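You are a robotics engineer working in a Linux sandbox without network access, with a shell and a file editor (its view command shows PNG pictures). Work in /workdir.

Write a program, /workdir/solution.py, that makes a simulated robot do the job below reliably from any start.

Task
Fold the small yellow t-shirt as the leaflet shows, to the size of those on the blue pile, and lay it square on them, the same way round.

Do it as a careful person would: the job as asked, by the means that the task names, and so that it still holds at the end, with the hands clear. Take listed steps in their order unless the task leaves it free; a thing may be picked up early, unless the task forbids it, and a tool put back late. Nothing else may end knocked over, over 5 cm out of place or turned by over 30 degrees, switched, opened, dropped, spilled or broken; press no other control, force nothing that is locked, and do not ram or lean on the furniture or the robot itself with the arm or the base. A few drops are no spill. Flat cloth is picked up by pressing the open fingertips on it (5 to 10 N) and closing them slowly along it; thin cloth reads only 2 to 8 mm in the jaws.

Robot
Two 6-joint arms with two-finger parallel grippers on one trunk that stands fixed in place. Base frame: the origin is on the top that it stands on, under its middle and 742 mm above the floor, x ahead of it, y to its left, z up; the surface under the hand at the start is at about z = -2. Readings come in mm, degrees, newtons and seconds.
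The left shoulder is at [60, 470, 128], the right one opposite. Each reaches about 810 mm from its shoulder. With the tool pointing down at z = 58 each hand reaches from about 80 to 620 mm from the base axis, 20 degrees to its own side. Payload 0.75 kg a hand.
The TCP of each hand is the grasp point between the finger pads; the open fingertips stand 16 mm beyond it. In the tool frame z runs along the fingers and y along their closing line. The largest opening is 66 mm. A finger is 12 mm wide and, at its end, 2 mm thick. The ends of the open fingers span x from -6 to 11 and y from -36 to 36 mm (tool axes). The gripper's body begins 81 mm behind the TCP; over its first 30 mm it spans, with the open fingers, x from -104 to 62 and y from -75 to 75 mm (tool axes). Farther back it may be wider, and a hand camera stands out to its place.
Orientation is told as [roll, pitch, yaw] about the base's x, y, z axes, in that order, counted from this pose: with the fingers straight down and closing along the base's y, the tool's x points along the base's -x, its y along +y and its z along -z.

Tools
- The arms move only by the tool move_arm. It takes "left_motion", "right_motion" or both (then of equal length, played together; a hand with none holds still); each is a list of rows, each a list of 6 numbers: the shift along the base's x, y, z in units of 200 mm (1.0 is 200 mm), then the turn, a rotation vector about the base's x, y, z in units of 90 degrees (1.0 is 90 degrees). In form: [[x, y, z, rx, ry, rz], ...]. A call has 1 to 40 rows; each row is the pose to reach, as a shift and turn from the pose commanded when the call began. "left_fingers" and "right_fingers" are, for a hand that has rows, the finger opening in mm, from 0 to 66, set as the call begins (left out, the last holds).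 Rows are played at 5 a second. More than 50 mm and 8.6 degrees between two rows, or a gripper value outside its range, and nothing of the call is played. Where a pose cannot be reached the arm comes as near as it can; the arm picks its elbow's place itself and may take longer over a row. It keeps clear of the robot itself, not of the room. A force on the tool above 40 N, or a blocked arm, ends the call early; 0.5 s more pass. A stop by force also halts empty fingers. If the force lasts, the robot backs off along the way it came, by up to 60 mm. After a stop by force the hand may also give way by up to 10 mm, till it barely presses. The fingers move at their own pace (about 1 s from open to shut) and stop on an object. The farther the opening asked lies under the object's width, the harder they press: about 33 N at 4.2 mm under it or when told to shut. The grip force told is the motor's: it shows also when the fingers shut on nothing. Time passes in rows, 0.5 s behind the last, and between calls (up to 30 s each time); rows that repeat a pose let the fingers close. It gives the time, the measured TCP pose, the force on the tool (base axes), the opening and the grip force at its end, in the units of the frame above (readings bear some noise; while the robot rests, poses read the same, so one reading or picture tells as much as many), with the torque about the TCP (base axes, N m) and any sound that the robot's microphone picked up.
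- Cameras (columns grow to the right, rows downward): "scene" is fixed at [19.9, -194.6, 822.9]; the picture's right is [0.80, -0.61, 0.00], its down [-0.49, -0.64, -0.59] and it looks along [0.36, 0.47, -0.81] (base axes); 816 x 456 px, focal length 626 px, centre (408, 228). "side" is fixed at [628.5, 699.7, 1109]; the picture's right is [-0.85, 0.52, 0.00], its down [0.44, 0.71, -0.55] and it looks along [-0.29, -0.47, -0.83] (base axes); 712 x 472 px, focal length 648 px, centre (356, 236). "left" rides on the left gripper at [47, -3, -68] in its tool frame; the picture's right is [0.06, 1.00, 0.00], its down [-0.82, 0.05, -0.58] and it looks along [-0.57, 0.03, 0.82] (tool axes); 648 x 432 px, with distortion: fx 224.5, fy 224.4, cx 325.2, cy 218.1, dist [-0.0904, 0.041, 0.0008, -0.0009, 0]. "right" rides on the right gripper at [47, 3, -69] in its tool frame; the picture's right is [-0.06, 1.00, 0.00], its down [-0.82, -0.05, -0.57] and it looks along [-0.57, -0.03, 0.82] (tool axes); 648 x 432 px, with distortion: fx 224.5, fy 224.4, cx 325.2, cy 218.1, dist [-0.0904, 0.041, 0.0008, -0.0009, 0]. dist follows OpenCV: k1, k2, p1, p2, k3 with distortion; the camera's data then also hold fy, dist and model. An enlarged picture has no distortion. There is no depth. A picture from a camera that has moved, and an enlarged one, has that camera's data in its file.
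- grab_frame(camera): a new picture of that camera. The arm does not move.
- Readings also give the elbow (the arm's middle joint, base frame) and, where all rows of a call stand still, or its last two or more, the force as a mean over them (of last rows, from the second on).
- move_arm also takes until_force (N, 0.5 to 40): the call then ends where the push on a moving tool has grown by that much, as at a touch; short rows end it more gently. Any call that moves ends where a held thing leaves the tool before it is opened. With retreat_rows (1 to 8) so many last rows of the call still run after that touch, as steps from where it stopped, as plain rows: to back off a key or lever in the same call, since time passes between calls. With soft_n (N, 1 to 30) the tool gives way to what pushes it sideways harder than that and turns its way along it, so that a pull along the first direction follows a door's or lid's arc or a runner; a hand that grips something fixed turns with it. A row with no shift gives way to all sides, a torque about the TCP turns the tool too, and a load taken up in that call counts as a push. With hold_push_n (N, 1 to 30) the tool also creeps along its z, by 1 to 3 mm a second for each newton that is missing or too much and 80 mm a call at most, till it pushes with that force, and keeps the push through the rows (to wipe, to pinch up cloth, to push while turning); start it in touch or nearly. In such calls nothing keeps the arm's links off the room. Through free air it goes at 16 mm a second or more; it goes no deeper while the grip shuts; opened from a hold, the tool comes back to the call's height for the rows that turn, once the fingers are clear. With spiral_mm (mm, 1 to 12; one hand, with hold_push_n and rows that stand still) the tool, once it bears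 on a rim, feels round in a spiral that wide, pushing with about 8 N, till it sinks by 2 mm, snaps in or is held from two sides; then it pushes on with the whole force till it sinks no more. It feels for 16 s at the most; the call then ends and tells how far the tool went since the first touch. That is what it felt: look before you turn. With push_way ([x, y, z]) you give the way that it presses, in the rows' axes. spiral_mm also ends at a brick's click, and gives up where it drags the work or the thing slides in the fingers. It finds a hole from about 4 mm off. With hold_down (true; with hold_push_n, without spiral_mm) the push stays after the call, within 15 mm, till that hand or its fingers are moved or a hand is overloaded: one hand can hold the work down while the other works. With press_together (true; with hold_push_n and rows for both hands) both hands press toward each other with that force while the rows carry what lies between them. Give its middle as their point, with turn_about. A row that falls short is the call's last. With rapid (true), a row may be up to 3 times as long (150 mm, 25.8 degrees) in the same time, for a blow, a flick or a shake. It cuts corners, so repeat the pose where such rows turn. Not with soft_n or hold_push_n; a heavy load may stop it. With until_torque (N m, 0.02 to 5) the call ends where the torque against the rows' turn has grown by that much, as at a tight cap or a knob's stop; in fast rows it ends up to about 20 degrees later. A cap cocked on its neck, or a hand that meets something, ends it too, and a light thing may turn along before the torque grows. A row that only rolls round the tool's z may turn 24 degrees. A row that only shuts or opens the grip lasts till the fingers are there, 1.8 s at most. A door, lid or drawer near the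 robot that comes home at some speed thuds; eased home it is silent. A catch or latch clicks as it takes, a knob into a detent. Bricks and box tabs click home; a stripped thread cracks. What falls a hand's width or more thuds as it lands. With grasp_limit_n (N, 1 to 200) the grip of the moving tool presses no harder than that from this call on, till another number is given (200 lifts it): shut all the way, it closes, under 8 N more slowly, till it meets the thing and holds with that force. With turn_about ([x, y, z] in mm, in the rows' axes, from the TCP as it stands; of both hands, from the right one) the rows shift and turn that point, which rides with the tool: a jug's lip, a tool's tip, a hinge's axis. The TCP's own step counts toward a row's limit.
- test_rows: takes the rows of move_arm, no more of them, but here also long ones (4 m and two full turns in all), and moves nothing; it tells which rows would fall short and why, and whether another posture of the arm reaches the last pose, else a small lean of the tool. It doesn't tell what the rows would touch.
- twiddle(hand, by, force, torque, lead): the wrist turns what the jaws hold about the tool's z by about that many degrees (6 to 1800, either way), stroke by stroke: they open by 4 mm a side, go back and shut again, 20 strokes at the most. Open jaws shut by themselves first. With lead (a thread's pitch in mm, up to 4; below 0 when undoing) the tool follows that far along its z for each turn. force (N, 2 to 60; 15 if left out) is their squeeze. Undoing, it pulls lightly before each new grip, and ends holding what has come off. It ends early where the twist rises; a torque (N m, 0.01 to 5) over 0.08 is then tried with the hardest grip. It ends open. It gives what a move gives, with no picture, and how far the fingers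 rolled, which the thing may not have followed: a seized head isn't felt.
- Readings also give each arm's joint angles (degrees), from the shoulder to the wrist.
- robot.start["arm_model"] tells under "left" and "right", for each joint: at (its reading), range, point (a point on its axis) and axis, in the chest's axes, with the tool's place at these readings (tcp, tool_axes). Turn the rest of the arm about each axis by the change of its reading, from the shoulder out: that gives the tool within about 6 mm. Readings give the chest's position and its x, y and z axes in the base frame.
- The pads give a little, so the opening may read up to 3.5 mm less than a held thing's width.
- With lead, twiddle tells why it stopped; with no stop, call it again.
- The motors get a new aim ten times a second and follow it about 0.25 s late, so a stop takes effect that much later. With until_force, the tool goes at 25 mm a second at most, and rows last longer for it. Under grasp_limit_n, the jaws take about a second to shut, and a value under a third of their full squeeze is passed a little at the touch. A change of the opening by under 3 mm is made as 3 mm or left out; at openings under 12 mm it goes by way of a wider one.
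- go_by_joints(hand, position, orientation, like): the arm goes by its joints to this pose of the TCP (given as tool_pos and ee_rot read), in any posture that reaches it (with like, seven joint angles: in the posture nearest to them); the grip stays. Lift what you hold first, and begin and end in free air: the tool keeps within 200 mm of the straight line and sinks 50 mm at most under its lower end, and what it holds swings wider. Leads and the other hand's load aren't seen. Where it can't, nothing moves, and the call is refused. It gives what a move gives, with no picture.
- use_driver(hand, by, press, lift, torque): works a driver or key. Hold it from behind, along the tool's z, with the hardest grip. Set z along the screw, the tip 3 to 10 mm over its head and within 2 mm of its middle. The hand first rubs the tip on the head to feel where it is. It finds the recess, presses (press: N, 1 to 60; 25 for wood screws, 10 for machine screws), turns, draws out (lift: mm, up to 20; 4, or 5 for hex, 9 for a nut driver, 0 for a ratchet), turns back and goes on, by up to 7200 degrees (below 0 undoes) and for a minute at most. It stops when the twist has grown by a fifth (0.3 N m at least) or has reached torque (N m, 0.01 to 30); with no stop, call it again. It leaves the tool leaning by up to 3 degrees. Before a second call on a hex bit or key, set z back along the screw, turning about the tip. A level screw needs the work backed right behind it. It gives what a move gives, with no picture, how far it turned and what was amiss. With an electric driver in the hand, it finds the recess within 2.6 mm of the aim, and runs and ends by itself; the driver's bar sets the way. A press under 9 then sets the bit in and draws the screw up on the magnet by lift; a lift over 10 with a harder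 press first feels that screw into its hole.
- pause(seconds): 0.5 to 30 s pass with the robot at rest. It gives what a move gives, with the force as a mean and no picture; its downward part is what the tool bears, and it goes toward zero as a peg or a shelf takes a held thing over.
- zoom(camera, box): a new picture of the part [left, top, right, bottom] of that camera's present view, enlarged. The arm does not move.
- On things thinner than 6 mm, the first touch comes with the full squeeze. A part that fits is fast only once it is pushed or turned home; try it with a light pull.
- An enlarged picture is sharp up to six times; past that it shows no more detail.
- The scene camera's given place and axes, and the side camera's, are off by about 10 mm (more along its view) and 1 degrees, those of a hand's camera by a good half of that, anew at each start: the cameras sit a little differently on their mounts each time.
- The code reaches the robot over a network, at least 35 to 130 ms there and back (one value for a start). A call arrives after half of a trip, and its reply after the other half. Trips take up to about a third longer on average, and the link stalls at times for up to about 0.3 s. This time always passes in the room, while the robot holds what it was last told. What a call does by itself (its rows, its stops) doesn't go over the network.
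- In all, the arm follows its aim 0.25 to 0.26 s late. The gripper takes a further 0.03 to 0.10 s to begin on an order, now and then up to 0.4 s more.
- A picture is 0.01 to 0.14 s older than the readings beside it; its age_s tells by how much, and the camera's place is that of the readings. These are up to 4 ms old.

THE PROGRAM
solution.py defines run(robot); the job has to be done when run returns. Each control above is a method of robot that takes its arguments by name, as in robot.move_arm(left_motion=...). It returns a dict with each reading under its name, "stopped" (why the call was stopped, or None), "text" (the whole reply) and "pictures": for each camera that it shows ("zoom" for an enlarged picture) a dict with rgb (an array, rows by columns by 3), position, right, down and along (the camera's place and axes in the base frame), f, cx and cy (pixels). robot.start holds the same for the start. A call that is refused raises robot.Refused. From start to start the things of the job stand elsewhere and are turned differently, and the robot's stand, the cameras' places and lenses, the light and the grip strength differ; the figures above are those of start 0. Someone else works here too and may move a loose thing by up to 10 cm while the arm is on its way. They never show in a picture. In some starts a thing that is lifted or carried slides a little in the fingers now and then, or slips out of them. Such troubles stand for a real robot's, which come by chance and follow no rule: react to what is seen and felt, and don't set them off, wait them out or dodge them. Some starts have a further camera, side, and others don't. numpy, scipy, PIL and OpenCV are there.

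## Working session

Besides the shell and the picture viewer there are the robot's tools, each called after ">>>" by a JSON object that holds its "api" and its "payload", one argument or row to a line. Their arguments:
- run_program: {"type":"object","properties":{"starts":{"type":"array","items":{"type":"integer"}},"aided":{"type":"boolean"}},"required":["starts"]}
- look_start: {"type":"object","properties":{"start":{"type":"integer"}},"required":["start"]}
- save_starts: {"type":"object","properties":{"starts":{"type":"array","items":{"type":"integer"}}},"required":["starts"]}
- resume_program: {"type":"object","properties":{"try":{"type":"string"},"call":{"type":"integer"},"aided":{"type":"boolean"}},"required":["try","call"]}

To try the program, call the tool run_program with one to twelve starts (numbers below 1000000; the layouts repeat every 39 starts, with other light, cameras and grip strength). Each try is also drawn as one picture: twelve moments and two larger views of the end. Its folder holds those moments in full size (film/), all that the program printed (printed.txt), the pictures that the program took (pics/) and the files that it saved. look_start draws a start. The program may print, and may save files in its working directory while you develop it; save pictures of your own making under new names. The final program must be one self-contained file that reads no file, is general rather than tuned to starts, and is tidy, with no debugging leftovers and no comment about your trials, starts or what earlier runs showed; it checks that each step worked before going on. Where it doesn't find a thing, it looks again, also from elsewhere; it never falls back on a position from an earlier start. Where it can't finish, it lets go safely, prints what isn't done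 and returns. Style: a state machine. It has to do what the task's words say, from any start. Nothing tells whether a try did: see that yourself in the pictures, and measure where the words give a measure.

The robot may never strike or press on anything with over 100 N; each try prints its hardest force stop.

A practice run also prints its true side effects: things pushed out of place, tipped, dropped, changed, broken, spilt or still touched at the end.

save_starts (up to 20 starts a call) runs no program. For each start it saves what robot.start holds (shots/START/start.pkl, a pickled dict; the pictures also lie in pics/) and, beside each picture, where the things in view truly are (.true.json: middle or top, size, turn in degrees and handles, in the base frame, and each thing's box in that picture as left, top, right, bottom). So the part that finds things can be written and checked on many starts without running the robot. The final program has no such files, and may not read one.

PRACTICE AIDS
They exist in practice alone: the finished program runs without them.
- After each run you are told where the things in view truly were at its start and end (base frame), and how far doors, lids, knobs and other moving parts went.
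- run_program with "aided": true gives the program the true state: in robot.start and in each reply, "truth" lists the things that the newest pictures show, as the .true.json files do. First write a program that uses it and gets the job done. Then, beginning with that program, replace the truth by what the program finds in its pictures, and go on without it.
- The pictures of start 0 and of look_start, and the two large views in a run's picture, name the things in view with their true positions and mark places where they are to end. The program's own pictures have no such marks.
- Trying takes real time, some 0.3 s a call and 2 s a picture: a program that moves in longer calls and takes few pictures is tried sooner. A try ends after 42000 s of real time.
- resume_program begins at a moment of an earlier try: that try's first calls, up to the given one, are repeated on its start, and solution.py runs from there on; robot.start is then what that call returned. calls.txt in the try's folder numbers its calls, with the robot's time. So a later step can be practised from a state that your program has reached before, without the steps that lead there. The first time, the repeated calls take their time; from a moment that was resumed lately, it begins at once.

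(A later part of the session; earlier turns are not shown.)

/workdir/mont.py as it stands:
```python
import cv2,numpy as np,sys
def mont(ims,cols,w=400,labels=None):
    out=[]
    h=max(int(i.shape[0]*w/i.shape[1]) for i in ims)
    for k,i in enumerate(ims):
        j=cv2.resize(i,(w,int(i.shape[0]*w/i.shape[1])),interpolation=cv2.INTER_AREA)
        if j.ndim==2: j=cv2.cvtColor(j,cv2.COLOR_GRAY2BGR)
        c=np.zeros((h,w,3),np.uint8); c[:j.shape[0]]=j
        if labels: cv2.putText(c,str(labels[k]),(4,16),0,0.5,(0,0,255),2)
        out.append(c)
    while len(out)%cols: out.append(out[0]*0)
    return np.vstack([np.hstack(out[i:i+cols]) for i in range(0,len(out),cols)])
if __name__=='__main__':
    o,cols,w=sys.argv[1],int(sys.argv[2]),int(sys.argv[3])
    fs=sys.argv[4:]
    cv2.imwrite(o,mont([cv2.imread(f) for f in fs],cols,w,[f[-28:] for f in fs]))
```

```bash
cd /workdir; grep -v " pic " runs/005_start1/notes.txt | tail -n +9 | cut -c1-170; python3 mont.py v/a.jpg 4 480 $(ls runs/005_start1/c*_side.png) runs/005_start1/o*.jpg runs/005_start1/c07[0-9]_{left,right}.png
```

```text
[array([-0.2, -0.1,  0.2, -0.1, -1.9, -1.3, -0.1, -0.2, -0.2, -1.4, -5. ,  1.3]), array([-0.6,  0.1, -0.3,  1.2, -0.5,  4.3,  0.5,  0.2,  0.6, -4.7, -3.8, 18.8])]
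#25 21.9s/43 rows 6 l:[326 332  36] F[ 0.6 -0.7  1.7] w65.9/0 r:[ 357 -231   33] F[-1.3 -0.1  0.9] w65.9/0 
#26 23.3s/45 rows 4 l:[326 332  -5] F[-5.4  1.8 23. ] w65.9/0 r:[ 356 -233   -5] F[-2.2 -2.  18.9] w65.9/0 
table {'left': np.float64(-5.337724353641363), 'right': np.float64(-4.462516320953995)}
#27 24.6s/46 rows 3 l:[322 335 114] F[-0.8 -0.1 -2. ] w65.9/0 r:[ 354 -234  113] F[-0.1 -1.2 -1.3] w65.9/0 
  truth own [[223, 28, -2], [275, 63, -4], [311, -2, -4], [215, 166, -4]] neck [313.0, 96.0, -3.0] open 0.22 top 60.0 {}
#29 26.7s/49 rows 6 r:[267  92  62] F[0.9 1.  1.3] w49.9/0 
#30 27.7s/59 rows 2 r:[269  95  13] F[0.2 0.5 2.1] w49.9/0 
#31 29.9s/129 rows 1 r:[269  94   9] F[-0.3 -1.5  1. ] w5.1/32 
#32 32.4s/183 rows 9 r:[270 125 450] F[ 0.5  0.9 -1.5] w5.1/32 
  truth own [[220, 147, 281], [263, 139, 264], [300, 81, 215], [207, 171, 213]] neck [321.0, 157.0, 254.0] open 0.13 top 486.0 {}
#35 36.1s/267 rows 14 l:[239 169 232] F[-2.4  2.4 -1.2] w65.9/0 r:[ 266 -121  166] F[1.3 2.4 0.7] w5.1/32 
  truth own [[231, -102, -4], [245, -157, 4], [209, -169, -4], [253, 30, -4]] neck [284.0, -103.0, -3.0] open 0.19 top 195.0 {}
tail [251.5  32.5] [ 0.1 -1. ]
#37 38.0s/314 rows 5 l:[256  17  40] F[ 0.5 -0.3  0.7] w65.9/0 
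#38 39.0s/341 rows 2 l:[255  13  -2] F[ 0.5  0.2 12.1] w65.5/0 
#39 41.8s/421 rows 1 l:[253  11  -1] F[-1.6 -0.7 15. ] w5.1/32 
#40 43.5s/466 rows 1 r:[ 267 -123  166] F[1.9 4.8 1.7] w65.5/0 
#41 46.4s/545 rows 11 l:[245   7 591] F[ 0.9 -1.4  1.5] w4.7/31 r:[ 250 -251  253] F[1.5 2.1 0.3] w65.5/0 
  truth own [[247, 53, 332], [217, 1, 170], [221, -79, 188], [242, 1, 607]] neck [288.0, -55.0, 392.0] open 0.13 top 622.0 {}
#44 49.2s/601 rows 9 l:[239 250 332] F[ 1.7 -1.4  2.3] w4.7/31 
#45 50.6s/623 rows 4 r:[221   8 235] F[-1.4 -5.1 -3.7] w65.5/0 
  truth own [[177, 292, 60], [219, 192, -4], [249, 100, -4], [244, 240, 328]] neck [280.0, 277.0, 102.0] open 0.18 top 357.0 {}
tail [256.  82.] [-0.1  1. ]
#47 52.4s/646 rows 5 r:[250 101  43] F[0.4 0.9 0.3] w65.5/0 
#48 53.5s/659 rows 2 r:[250 103  -2] F[-4.8 -2.2 17.4] w65.9/1 
#49 55.9s/695 rows 1 r:[251 107  -2] F[-0.4  3.8 13.7] w5.1/33 
#50 58.2s/736 rows 8 l:[330 268 426] F[ 2.3 -4.2  4.1] w4.7/32 r:[ 332 -142  417] F[ 0.   3.7 -1.7] w4.7/32 
#51 59.2s/750 rows 1 l:[329 275 425] F[ 2.6 -7.7  3.3] w4.7/32 r:[ 331 -149  420] F[2.3 9.8 3.4] w4.7/32 
gap 418.9487038010372 pull 8.75
  truth own [[318, 201, 174], [326, -79, 170], [332, -146, 416], [335, 269, 434]] neck [352.0, 60.0, 326.0] open 0.16 top 451.0 {}
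{'left': array([264.4, 435.3, 417.3,   6.4]), 'right': array([428.8, 262.3,   7.2, 416.9])}
#54 62.3s/826 rows 10 l:[129 272 124] F[ 0.8 -5.3  0.6] w4.7/32 r:[ 131 -150  124] F[ 0.9  7.5 -1.1] w4.7/32 
  truth own [[192, 200, -3], [204, -69, -4], [129, -143, 120], [130, 260, 132]] neck [153.0, 57.0, 22.0] open 0.26 top 153.0 {}
#57 64.2s/868 rows 1 r:[ 129 -151  121] F[-0.2  2.7 -0.8] w65.9/0 
#58 66.1s/890 rows 6 r:[260 -61 234] F[-1.6 -3.2 -2.7] w65.9/0 
  truth own [[196, 242, -3], [188, -33, -4], [187, -9, 4], [130, 260, 130]] neck [156.0, 118.0, 15.0] open 0.28 top 149.0 {}
tail [221.5  52. ] [-1.  0.]
#60 67.7s/913 rows 4 r:[197  47  42] F[0.3 0.  0.9] w65.9/0 
#61 68.8s/928 rows 2 r:[198  52  -2] F[ 2.1  0.7 14.6] w65.9/0 
#62 74.4s/1110 rows 1 r:[191  55  -2] F[-2.2  2.3 14.8] w6.6/12 
#63 77.3s/1174 rows 10 l:[395 225 449] F[-1.1  1.6 -3.7] w4.7/32 r:[397 -97 452] F[-0.4 -0.6 -0.8] w4.3/32 
#64 78.1s/1185 rows 1 l:[400 232 447] F[ 3.2 -2.7  3.1] w4.7/32 r:[ 397 -108  453] F[-2.6 -2.3 -4.1] w4.3/32 
gap 335.7384182737524 pull 0.20000000000000018
#65 79.0s/1195 rows 1 l:[402 241 442] F[ 2.4 -3.1  3.6] w4.7/32 r:[ 403 -112  437] F[2.6 6.6 5.1] w4.3/32 
gap 348.0150542938127 pull 4.85
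#66 80.1s/1207 rows 1 l:[399 247 441] F[ 1.6 -7.5  2.1] w4.7/32 r:[ 397 -124  442] F[-0.2  7.5  0.7] w4.3/32 
gap 365.910953116753 pull 7.5
  truth own [[424, -6, 312], [419, -94, 354], [379, -179, 413], [406, 241, 450]] neck [401.0, 5.0, 429.0] open 0.21 top 470.0 {}
#69 83.7s/1247 rows 13 l:[ 91 249  78] F[ 0.3 -7.4  0.7] w4.7/32 r:[  87 -127   83] F[0.4 5.  0.8] w4.3/32 
  truth own [[175, -3, -1], [169, -118, 32], [105, -177, 50], [90, 236, 86]] neck [90.0, 7.0, 64.0] open 0.34 top 108.0 {}
#72 85.8s/1268 rows 1 l:[ 91 249  78] F[ 1.2 -0.3  0.5] w65.9/0 r:[  86 -129   78] F[ 0.5 -0.6  2.3] w65.9/0 
#73 87.9s/1284 rows 7 l:[246 236 404] F[-1.1  2.1 -3.5] w65.9/0 r:[ 248 -110  404] F[-1.9 -3.8 -4.1] w65.9/0 
  truth own [[180, -12, -1], [171, -127, 20], [106, -175, 41], [157, 169, -4]] neck [71.0, -39.0, 17.0] open 0.39 top 79.0 {}
```

View /workdir/v/a.jpg

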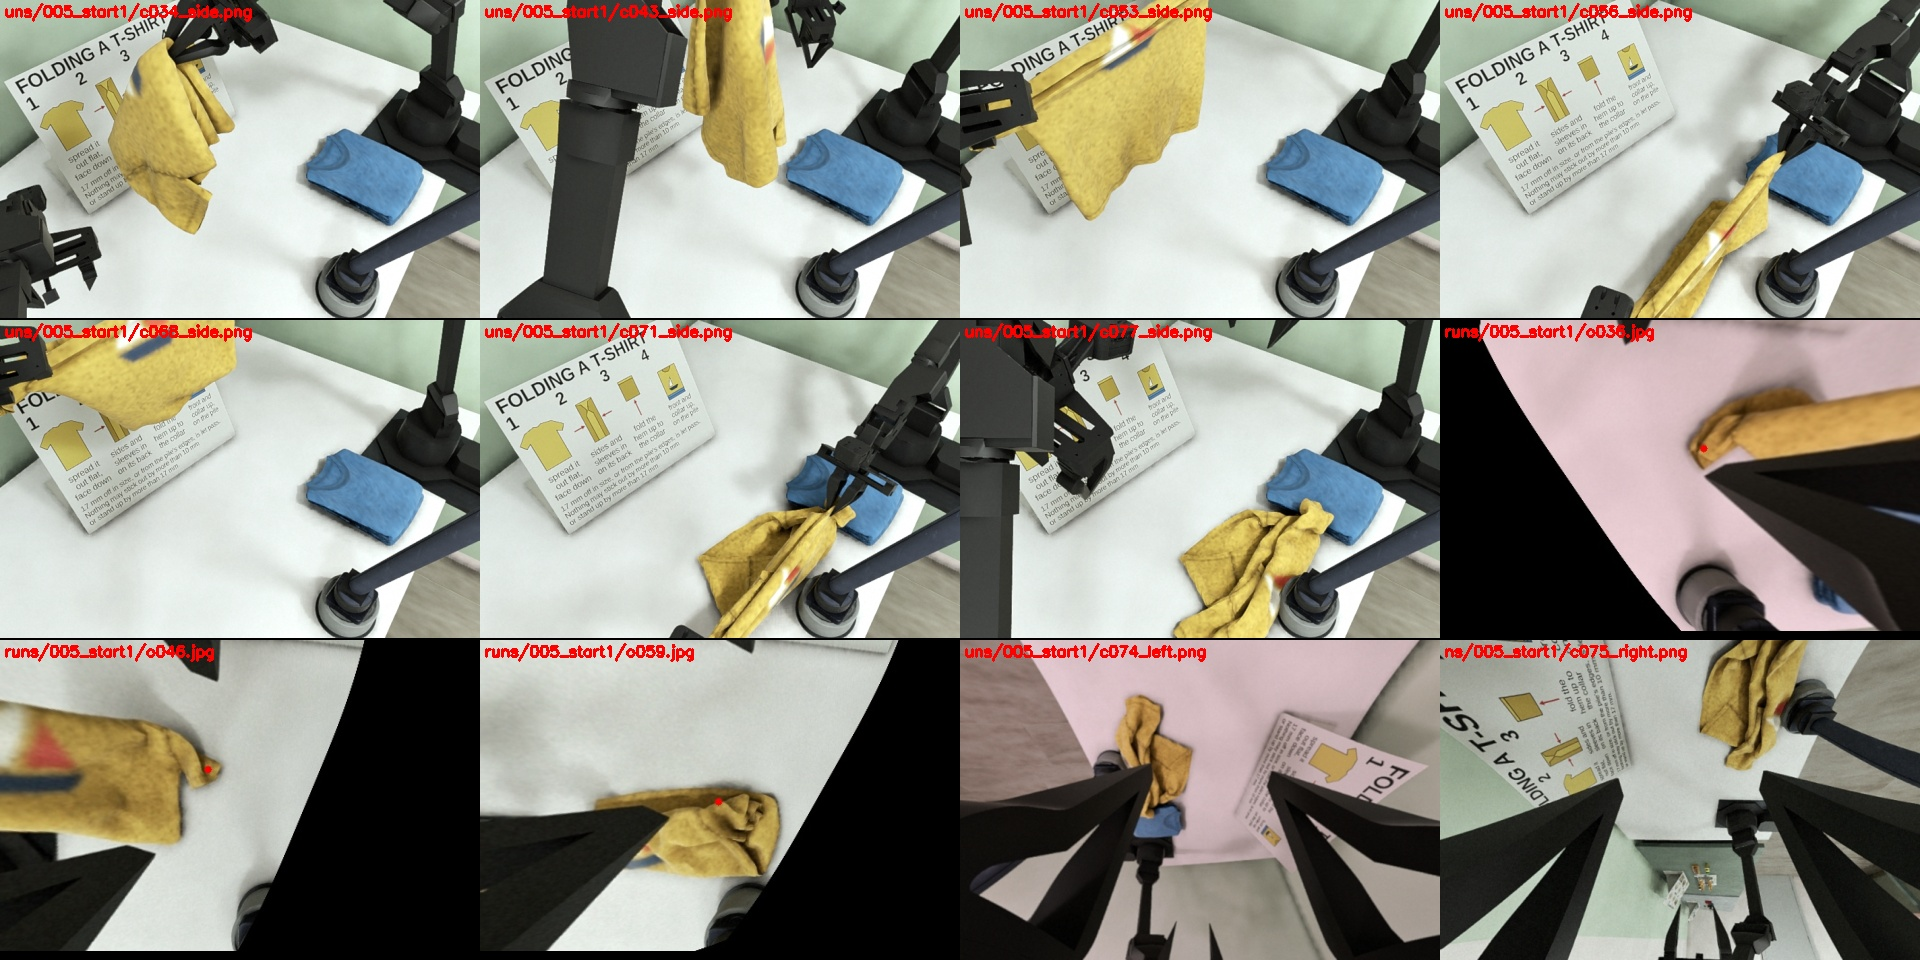

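```bash
cd /workdir; for s in 235 313 391 79 157; do echo == $s; grep -v " pic " runs/005_start$s/notes.txt | tail -n +17 | grep "^#3[189] \|^#4[189] \|gap\|{'left\|stopped\|truth" | head -17 | cut -c1-150; done; python3 mont.py v/a.jpg 4 480 $(for s in 235 313 391 79 157; do ls runs/005_start$s/c05[0-9]_s*.png runs/005_start$s/c04[23]*.png | sort | sed -n '1p;3,4p'; ls runs/005_start$s/o046.jpg; done)
```

```text
== 235
#31 28.4s/129 rows 1 r:[266  16   9] F[-1.1 -0.4  4.4] w7.0/22 
  truth own [[229, 119, 266], [284, 154, 373], [288, 109, 291], [285, 194, 173]] neck [330.0, 148.0, 291.0] open 0.13 top 482.0 {}
  truth own [[234, -108, -4], [266, -126, 67], [196, -191, 40], [272, 15, -4]] neck [308.0, -73.0, -4.0] open 0.17 top 185.0 {}
#38 37.4s/348 rows 2 l:[257  19   1] F[-0.2  0.4 11.5] w65.7/0 
#39 39.6s/409 rows 1 l:[256  16   1] F[ 0.  -1.1 12.6] w6.3/21 
#41 43.8s/528 rows 11 l:[246  10 589] F[-0.9  0.9 -2.8] w5.9/20 r:[ 249 -249  251] F[2.  2.5 1.2] w65.9/0 
  truth own [[285, 29, 376], [205, -55, 237], [262, -10, 220], [251, 14, 601]] neck [301.0, -31.0, 401.0] open 0.11 top 623.0 {}
  truth own [[276, 291, 142], [164, 208, -2], [241, 148, -4], [254, 248, 328]] neck [268.0, 199.0, 107.0] open 0.13 top 359.0 {}
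#48 50.8s/644 rows 2 r:[233 166  -1] F[-3.7 -3.9 17.9] w65.9/0 
#49 53.4s/678 rows 1 r:[232 168   0] F[-0.7  2.3 11. ] w4.0/29 
gap 415.06667769597937 pull 10.7
  truth own [[310, 266, 212], [318, -7, 174], [326, -147, 418], [346, 273, 429]] neck [355.0, 67.0, 313.0] open 0.19 top 454.0 {}
{'left': array([216.6, 375.4, 416.8,  13.9]), 'right': array([462.5, 284.6,   6.3, 418.7])}
  truth own [[166, 256, -4], [182, -11, -3], [125, -147, 121], [143, 264, 133]] neck [148.0, 63.0, 15.0] open 0.25 top 155.0 {}
  truth own [[130, 183, -3], [202, -60, -3], [125, -149, 119], [129, 94, 48]] neck [167.0, -46.0, 8.0] open 0.26 top 145.0 {}
gap 317.06512948316265 pull 7.9
  truth own [[398, 309, 271], [417, 204, 376], [388, -102, 447], [305, 218, 302]] neck [407.0, 175.0, 453.0] open 0.19 top 485.0 {}
== 313
#31 27.6s/152 rows 1 r:[281  52   8] F[-3.  -5.2  4. ] w6.0/21 
  truth own [[251, 141, 240], [273, 132, 323], [277, 72, 273], [272, 215, 188]] neck [334.0, 132.0, 278.0] open 0.15 top 477.0 {}
  truth own [[215, -122, -4], [249, -158, 39], [244, -224, 18], [240, 7, -4]] neck [289.0, -104.0, -3.0] open 0.19 top 183.0 {}
#38 35.9s/321 rows 2 l:[261  14  -1] F[ 0.4 -0.4 12.3] w44.7/0 
#39 41.5s/444 rows 1 l:[260  11  -1] F[ 0.6 -3.4 13.1] w6.8/6 
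#41 46.0s/561 rows 11 l:[247  13 588] F[ 0.8 -3.6  4. ] w3.6/33 r:[ 250 -250  253] F[2.1 2.8 1.7] w65.5/0 
  truth own [[267, -48, 337], [239, -24, 179], [219, -74, 181], [236, 39, 563]] neck [273.0, -4.0, 372.0] open 0.11 top 611.0 {}
  truth own [[260, 289, 59], [229, 195, -4], [274, 153, -4], [220, 288, 337]] neck [224.0, 248.0, 97.0] open 0.14 top 350.0 {}
#48 52.6s/662 rows 2 r:[257 112   1] F[-0.4  1.3 14.8] w44.2/0 
#49 53.9s/683 rows 1 r:[254 115   1] F[-0.3  5.6 12.7] w2.5/34 
gap 416.908985434461 pull 10.95
  truth own [[317, 84, 226], [311, -158, 266], [342, -144, 276], [312, 302, 392]] neck [340.0, 95.0, 266.0] open 0.15 top 441.0 {}
{'left': array([272.9, 456.2, 439.3,  51.8]), 'right': array([303.7, 156.6, 145.7, 451.6])}
  truth own [[149, 91, -4], [157, -151, 35], [165, -139, 15], [126, 306, 96]] neck [163.0, 98.0, 18.0] open 0.22 top 142.0 {}
  truth own [[173, 194, -4], [79, 24, 5], [129, 5, 27], [108, 309, 111]] neck [170.0, 208.0, 10.0] open 0.22 top 139.0 {}
gap 336.4715713153751 pull 1.25
gap 351.27739141295115 pull 4.35
== 391
#31 32.2s/193 rows 1 r:[223  93  10] F[1.  0.9 2.2] w4.5/5 
  truth own [[248, 81, 344], [222, 132, 264], [291, 68, 126], [196, 160, 193]] neck [332.0, 158.0, 168.0] open 0.12 top 478.0 {}
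  truth own [[244, -180, 56], [254, -162, -4], [341, -85, -4], [195, -53, -4]] neck [297.0, 33.0, 4.0] open 0.2 top 176.0 {}
#38 41.0s/351 rows 2 l:[280  20   2] F[ 0.   1.7 14.6] w65.7/0 
#39 43.0s/410 rows 1 l:[282  19   2] F[-0.2 -0.1 16.8] w8.1/30 
#41 47.4s/543 rows 11 l:[244  11 589] F[ 0.2 -1.6  0.8] w6.9/26 r:[ 251 -246  249] F[ 2.3  3.  -0.1] w65.9/0 
  truth own [[257, -10, 285], [190, -97, 222], [295, -32, 418], [261, 17, 488]] neck [237.0, 21.0, 617.0] open 0.12 top 638.0 {}
  truth own [[169, 269, 19], [205, 132, -4], [276, 240, 134], [250, 307, 260]] neck [252.0, 236.0, 346.0] open 0.14 top 355.0 {}
#48 54.3s/651 rows 2 r:[213 152   0] F[-0.5 -0.3 11.4] w65.7/0 
#49 56.5s/684 rows 1 r:[211 154   1] F[ 0.1  4.1 13.3] w4.5/33 
gap 415.01381970669235 pull 10.3
  truth own [[287, 15, 249], [317, -158, 416], [365, 146, 283], [323, 310, 328]] neck [333.0, 271.0, 453.0] open 0.25 top 463.0 {}
{'left': array([314. , 427.4, 193. , 108.5]), 'right': array([240. ,  18.6, 325.2, 465.6])}
  truth own [[123, -4, -3], [124, -159, 118], [179, 135, -4], [141, 299, 24]] neck [128.0, 264.0, 152.0] open 0.25 top 162.0 {}
  truth own [[121, 86, -4], [173, 45, -1], [191, 198, -4], [150, 309, 26]] neck [128.0, 264.0, 151.0] open 0.22 top 162.0 {}
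gap 334.35623180861603 pull 0.34999999999999987
gap 347.70579681785114 pull 4.8
== 79
#31 28.0s/126 rows 1 r:[304  18  12] F[-0.9 -0.7  3.4] w6.2/23 
  truth own [[255, 101, 222], [299, 130, 366], [308, 96, 318], [265, 172, 203]] neck [287.0, 151.0, 356.0] open 0.13 top 488.0 {}
  truth own [[230, -104, -4], [258, -175, 78], [221, -209, 66], [238, -19, -4]] neck [271.0, -108.0, 52.0] open 0.16 top 188.0 {}
#38 37.0s/327 rows 2 l:[265 -20   0] F[ 0.6 -0.4 15.9] w44.6/0 
#39 38.4s/365 rows 1 l:[265 -22   1] F[ 0.4  0.  14.1] w4.6/33 
#41 42.9s/485 rows 11 l:[247   8 592] F[ 0.8 -1.5  2.4] w4.4/34 r:[ 250 -250  250] F[1.6 2.  0.4] w65.8/0 
  truth own [[251, 58, 448], [266, -1, 286], [205, -11, 215], [255, 8, 595]] neck [304.0, -20.0, 435.0] open 0.09 top 628.0 {}
  truth own [[243, 311, 223], [199, 288, 18], [194, 133, -2], [246, 255, 326]] neck [290.0, 263.0, 136.0] open 0.14 top 354.0 {}
#48 50.0s/622 rows 2 r:[214 150  -3] F[ 0.4  0.3 10.3] w44.4/0 
#49 55.6s/697 rows 1 r:[217 151  -3] F[ 0.4 -2.3 11.1] w3.9/6 
gap 421.97912202651827 pull 6.25
  truth own [[318, 324, 287], [307, 69, 197], [322, -141, 418], [338, 282, 424]] neck [398.0, 67.0, 398.0] open 0.25 top 457.0 {}
{'left': array([151.7, 308.9, 413.1,  11.8]), 'right': array([493.9, 316.9,  15.5, 432.2])}
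#54 61.2s/784 rows 10 l:[285 280 359] F[ 0.6 -0.3  0.4] w4.1/33 r:[ 286 -155  354] F[-1.  -1.9 -2.2] w0.0/26 stopped in row 4 (right hand): the held t
   !! stopped in row 4 (right hand): the held thing left the tool; the commanded pose is now the measured one
<run_path>.Trouble: stopped in row 4 (right hand): the held thing left the tool; the commanded pose is now the measured one
== 157
#31 28.1s/135 rows 1 r:[248  89  11] F[ 0.4 -2.3  2.6] w4.0/33 
  truth own [[229, 147, 309], [264, 149, 266], [279, 87, 216], [215, 209, 197]] neck [315.0, 171.0, 233.0] open 0.14 top 474.0 {}
  truth own [[220, -138, 23], [246, -150, 1], [214, -160, -4], [216, 22, -4]] neck [267.0, -76.0, -4.0] open 0.19 top 179.0 {}
#38 37.1s/310 rows 2 l:[228  14   0] F[ 0.7 -0.2 14. ] w65.4/0 
#39 42.6s/477 rows 1 l:[229  13  -1] F[ 2.2 -3.4 13. ] w6.8/8 
#41 47.0s/597 rows 11 l:[243   8 589] F[ 1.6 -2.4  4.4] w5.9/4 r:[ 249 -248  250] F[2.  1.9 1. ] w65.7/0 
  truth own [[224, 15, 333], [251, -106, 189], [274, -36, 176], [236, 0, 601]] neck [208.0, 11.0, 372.0] open 0.13 top 628.0 {}
  truth own [[177, 268, 66], [259, 141, -3], [240, 210, -4], [239, 242, 327]] neck [177.0, 268.0, 113.0] open 0.14 top 365.0 {}
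#48 53.5s/685 rows 2 r:[281 147   0] F[-0.3  0.5  8.6] w65.4/0 
#49 56.3s/724 rows 1 r:[281 150   1] F[ 0.  -2.3 10. ] w4.0/33 
gap 417.7379316293104 pull 8.75
  truth own [[305, -4, 325], [318, -159, 422], [335, -19, 115], [331, 265, 431]] neck [316.0, 193.0, 215.0] open 0.15 top 463.0 {}
{'left': array([294.2, 429.6, 425.9,   6.5]), 'right': array([175.4,  17.1, 333.5, 412.4])}
#54 61.6s/800 rows 10 l:[295 281 376] F[ 0.3 -0.2  1.2] w0.0/26 r:[ 295 -160  383] F[-1.4 -2.  -3.4] w3.7/33 stopped in row 3 (left hand): the held th
   !! stopped in row 3 (left hand): the held thing left the tool; the commanded pose is now the measured one
<run_path>.Trouble: stopped in row 3 (left hand): the held thing left the tool; the commanded pose is now the measured one
```

View /workdir/v/a.jpg

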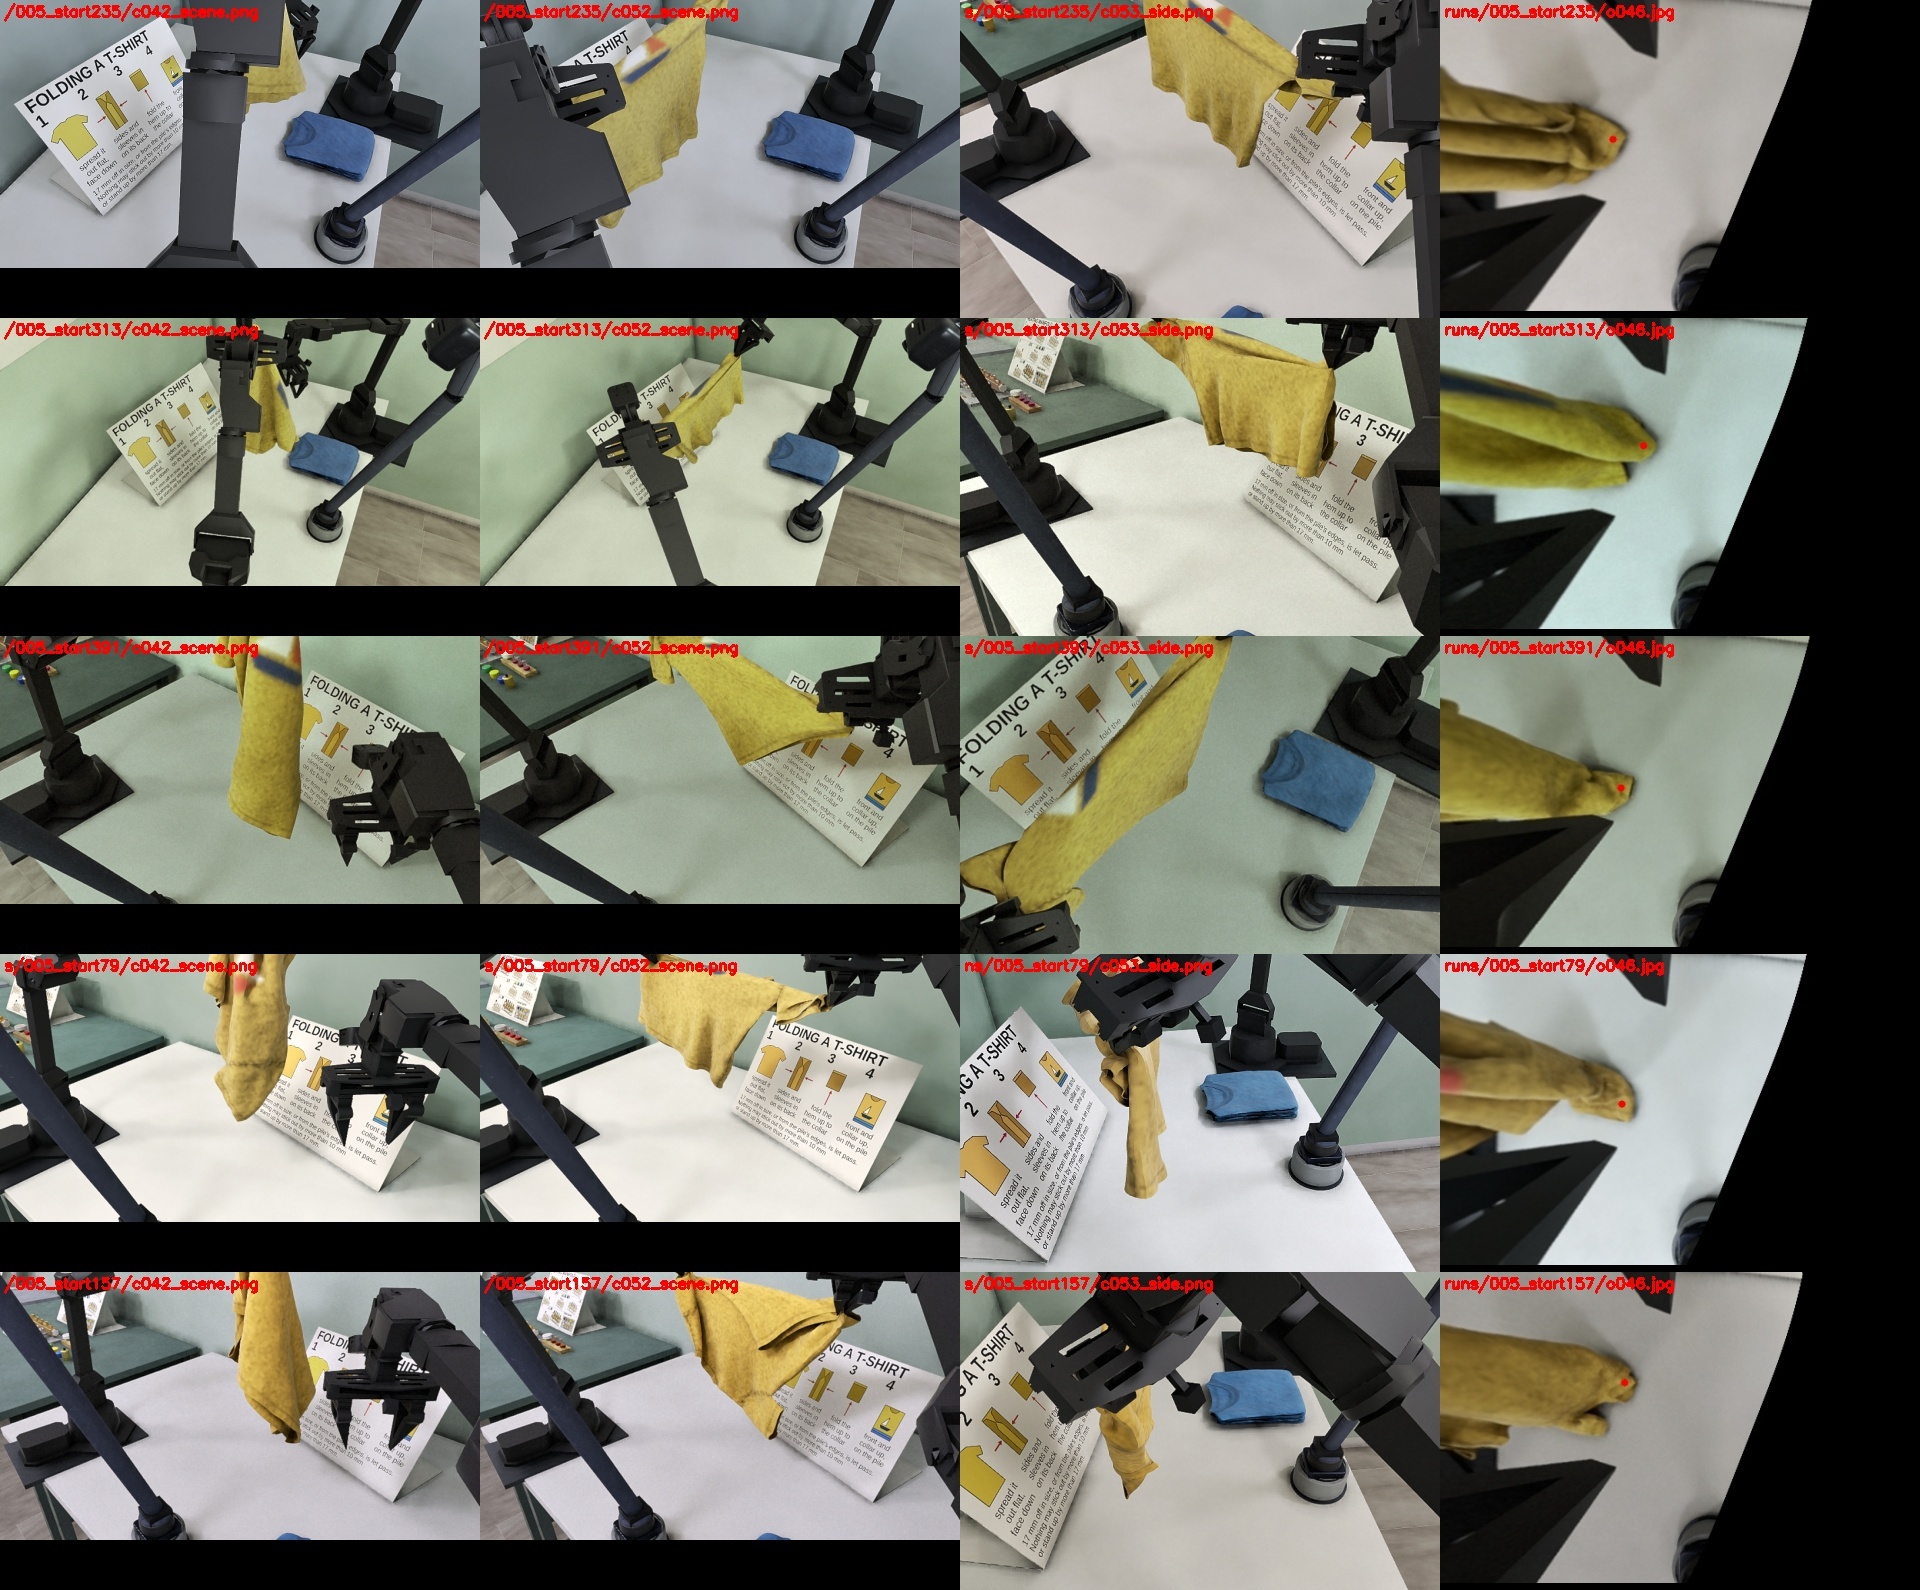

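```bash
cd /workdir && ls && wc -l src/* exp/* && cat src/10_head.py src/20_kin.py src/30_view.py
```

```text
dev.py
exp
fake.py
geo.py
mont.py
pics
runs
shots
solution.py
src
start0
tr.py
v
   60 src/10_head.py
   45 src/20_kin.py
   93 src/30_view.py
  123 src/40_calib.py
   79 src/50_arms.py
   54 exp/ba.py
   22 exp/ba2.py
   23 exp/ba3.py
   64 exp/base.py
   18 exp/c1.py
   62 exp/common.py
   36 exp/devtail.py
   11 exp/e1.py
   48 exp/e2.py
    9 exp/fing.py
   16 exp/k1.py
  763 total
"""Folds the yellow t-shirt as the leaflet shows and lays it on the blue pile.

Lengths are in mm and in the base frame, angles in radians unless a name says otherwise.
A pose is a pair (point between the fingertips, tool axes as columns).
"""
import itertools

import cv2
import numpy as np
from scipy import ndimage
from scipy.optimize import least_squares
from scipy.spatial import cKDTree
from scipy.spatial.transform import Rotation

HANDS = ("left", "right")
OTHER = {"left": "right", "right": "left"}
SIDE = {"left": 1.0, "right": -1.0}
UP = np.array([0.0, 0.0, 1.0])
DEG = np.pi / 180


# ---------------------------------------------------------------- small geometry

def norm(v):
    return np.linalg.norm(v, axis=-1)


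def unit(v):
    v = np.asarray(v, float)
    return v / (norm(v)[..., None] + 1e-12)


def heading(angle):
    return np.array([np.cos(angle), np.sin(angle)])


def bearing(v):
    return np.arctan2(v[1], v[0])


def normal(v):
    return np.array([-v[1], v[0]])


def wrap(angle):
    return (angle + np.pi) % (2 * np.pi) - np.pi


def at_height(xy, z):
    xy = np.asarray(xy, float)[..., :2]
    return np.concatenate([xy, np.broadcast_to(z, xy.shape[:-1])[..., None]], -1)


def turn(vector):
    return Rotation.from_rotvec(vector).as_matrix()


def turn_between(first, second):
    return Rotation.from_matrix(second @ np.swapaxes(first, -1, -2)).as_rotvec()


# ---------------------------------------------------------------- the arms' geometry

SHOULDER = {hand: np.array([60.0, 470.0 * SIDE[hand], 128.0]) for hand in HANDS}
UPPER_ARM, FOREARM, WRIST_TO_TIP, TCP_TO_TIP = 305.9, 300.0, 216.0, 16.0
JOINT_LOW = np.array([-170, -88, 14, -165, 8, -168]) * DEG
JOINT_HIGH = np.array([170, 79, 162, 165, 123, 168]) * DEG
FINGERS_DOWN = np.diag([-1.0, 1.0, -1.0])
OPEN = 66.0


def tool_axes(yaw, lean=(0.0, 0.0)):
    """Fingers down at this yaw, then leaned by |lean| to point along the level vector lean."""
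    return turn([lean[1], -lean[0], 0.0]) @ turn(yaw * UP) @ FINGERS_DOWN


def forward(hand, q):
    """Pose for the joint angles q (one set or many): swivel, shoulder, elbow, roll, pitch, roll."""
    q = np.asarray(q)
    upper = Rotation.from_euler("ZY", q[..., :2])
    fore = Rotation.from_euler("ZY", np.stack([q[..., 0], q[..., 1] + q[..., 2]], -1))
    axes = (fore * Rotation.from_euler("ZYZ", q[..., 3:])).as_matrix()
    wrist = SHOULDER[hand] + upper.apply(UPPER_ARM * UP) + fore.apply(FOREARM * UP)
    return wrist + WRIST_TO_TIP * axes[..., 2], axes


def inverse(hand, point, axes):
    """Joint angles (elbow up) for one pose or many; out of reach the elbow comes out straight."""
    w = point - WRIST_TO_TIP * axes[..., 2] - SHOULDER[hand]
    swivel = np.arctan2(w[..., 1], w[..., 0])
    bend = (norm(w) ** 2 - UPPER_ARM ** 2 - FOREARM ** 2) / (2 * UPPER_ARM * FOREARM)
    elbow = np.arccos(np.clip(bend, -1, 1))
    shoulder = (np.arctan2(norm(w[..., :2]), w[..., 2])
                - np.arctan2(FOREARM * np.sin(elbow), UPPER_ARM + FOREARM * np.cos(elbow)))
    fore = Rotation.from_euler("ZY", np.stack([swivel, shoulder + elbow], -1)).as_matrix()
    m = np.swapaxes(fore, -1, -2) @ axes
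    return np.stack([swivel, shoulder, elbow, np.arctan2(m[..., 1, 2], m[..., 0, 2]),
                     np.arccos(np.clip(m[..., 2, 2], -1, 1)),
                     np.arctan2(m[..., 2, 1], -m[..., 2, 0])], -1)


def read_pose(reply, hand):
    axes = Rotation.from_euler("xyz", reply[hand + "_ee_rot"], degrees=True).as_matrix() @ FINGERS_DOWN
    return np.array(reply[hand + "_tool_pos"]) + TCP_TO_TIP * axes[:, 2], axes


# ---------------------------------------------------------------- pictures

class Grid:
    """A map of the table seen from above: rows run along x, columns along y."""

    def __init__(self, low, high, cell):
        self.low, self.cell = np.array(low, float), cell
        self.xy = np.stack(np.meshgrid(*(np.arange(a, b, cell) for a, b in zip(low, high)),
                                       indexing="ij"), -1)
        self.shape = self.xy.shape[:2]

    def pixel(self, xy):
        return ((np.asarray(xy)[..., :2] - self.low) / self.cell)[..., ::-1]

    def place(self, pixel):
        return self.low + self.cell * np.asarray(pixel)[..., ::-1]

    def sample(self, image, xy):
        index = np.moveaxis(np.atleast_2d(self.pixel(xy))[..., ::-1], -1, 0)
        values = ndimage.map_coordinates(image, index, order=1, mode="nearest", output=float)
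        return values.reshape(np.shape(xy)[:-1])

    def fill(self, polygon):
        image = np.zeros(self.shape, np.uint8)
        cv2.fillPoly(image, [np.int32(np.round(self.pixel(polygon) * 16))], 1, shift=4)
        return image > 0


def disc(radius):
    return cv2.getStructuringElement(cv2.MORPH_ELLIPSE, (2 * radius + 1,) * 2)


def grown(mask, radius):
    change = cv2.dilate if radius > 0 else cv2.erode
    return change(mask.astype(np.uint8), disc(abs(radius))) > 0


def largest_part(mask):
    labels, count = ndimage.label(mask)
    if count == 0:
        return mask
    return labels == 1 + np.argmax(np.bincount(labels.ravel())[1:])


class View:
    """A hand camera's picture with the camera's place."""

    def __init__(self, hand, picture, reply):
        self.hand, self.rgb = hand, np.ascontiguousarray(picture["rgb"])
        self.matrix = np.array([[picture["f"], 0, picture["cx"]],
                                [0, picture.get("fy", picture["f"]), picture["cy"]], [0, 0, 1.0]])
        self.dist = np.array(picture.get("dist", np.zeros(5)), float)
        self.position = np.array(picture["position"], float)
        self.axes = np.column_stack([picture[name] for name in ("right", "down", "along")])
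        self.opening = reply[hand + "_gripper_width"]
        point, axes = read_pose(reply, hand)
        self.joints = inverse(hand, point, axes)
        self.mount = (axes.T @ (self.position - point), axes.T @ self.axes)
        self.clear = np.ones(self.rgb.shape[:2], bool)

    def correct(self, errors):
        """Moves the camera to its true place, given the joints' offsets and the mount's errors."""
        point, axes = forward(self.hand, self.joints + errors[:6])
        self.position = point + axes @ (self.mount[0] + errors[9:])
        self.axes = axes @ turn(errors[6:9]) @ self.mount[1]

    def project(self, points):
        local = (points - self.position) @ self.axes
        depth = np.maximum(local[..., 2], 1e-3)
        x, y = np.clip(local[..., 0] / depth, -9, 9), np.clip(local[..., 1] / depth, -9, 9)
        k1, k2, p1, p2, k3 = self.dist
        r = x * x + y * y
        gain = 1 + r * (k1 + r * (k2 + r * k3))
        bent = np.stack([x * gain + 2 * p1 * x * y + p2 * (r + 2 * x * x),
                         y * gain + 2 * p2 * x * y + p1 * (r + 2 * y * y)], -1)
        return np.clip(bent * np.diag(self.matrix)[:2] + self.matrix[:2, 2] - 0.5, -9999, 9999)

    def local_rays(self, pixels):
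        pixels = np.float64(pixels).reshape(-1, 1, 2) + 0.5
        flat = cv2.undistortPointsIter(pixels, self.matrix, self.dist, None, None, (3, 30, 1e-9))
        return unit(at_height(flat.reshape(-1, 2), 1.0))

    def on_level(self, pixels, z):
        rays = self.local_rays(pixels) @ self.axes.T
        return (self.position + rays * ((z - self.position[2]) / rays[:, 2])[:, None])[:, :2]

    def from_above(self, grid, z, *images):
        """The images of this view, laid on the level z of the grid."""
        pixels = np.float32(self.project(at_height(grid.xy, z)))
        return [cv2.remap(np.float32(image) if image.dtype == bool else image, pixels, None,
                          cv2.INTER_LINEAR) for image in images]
```

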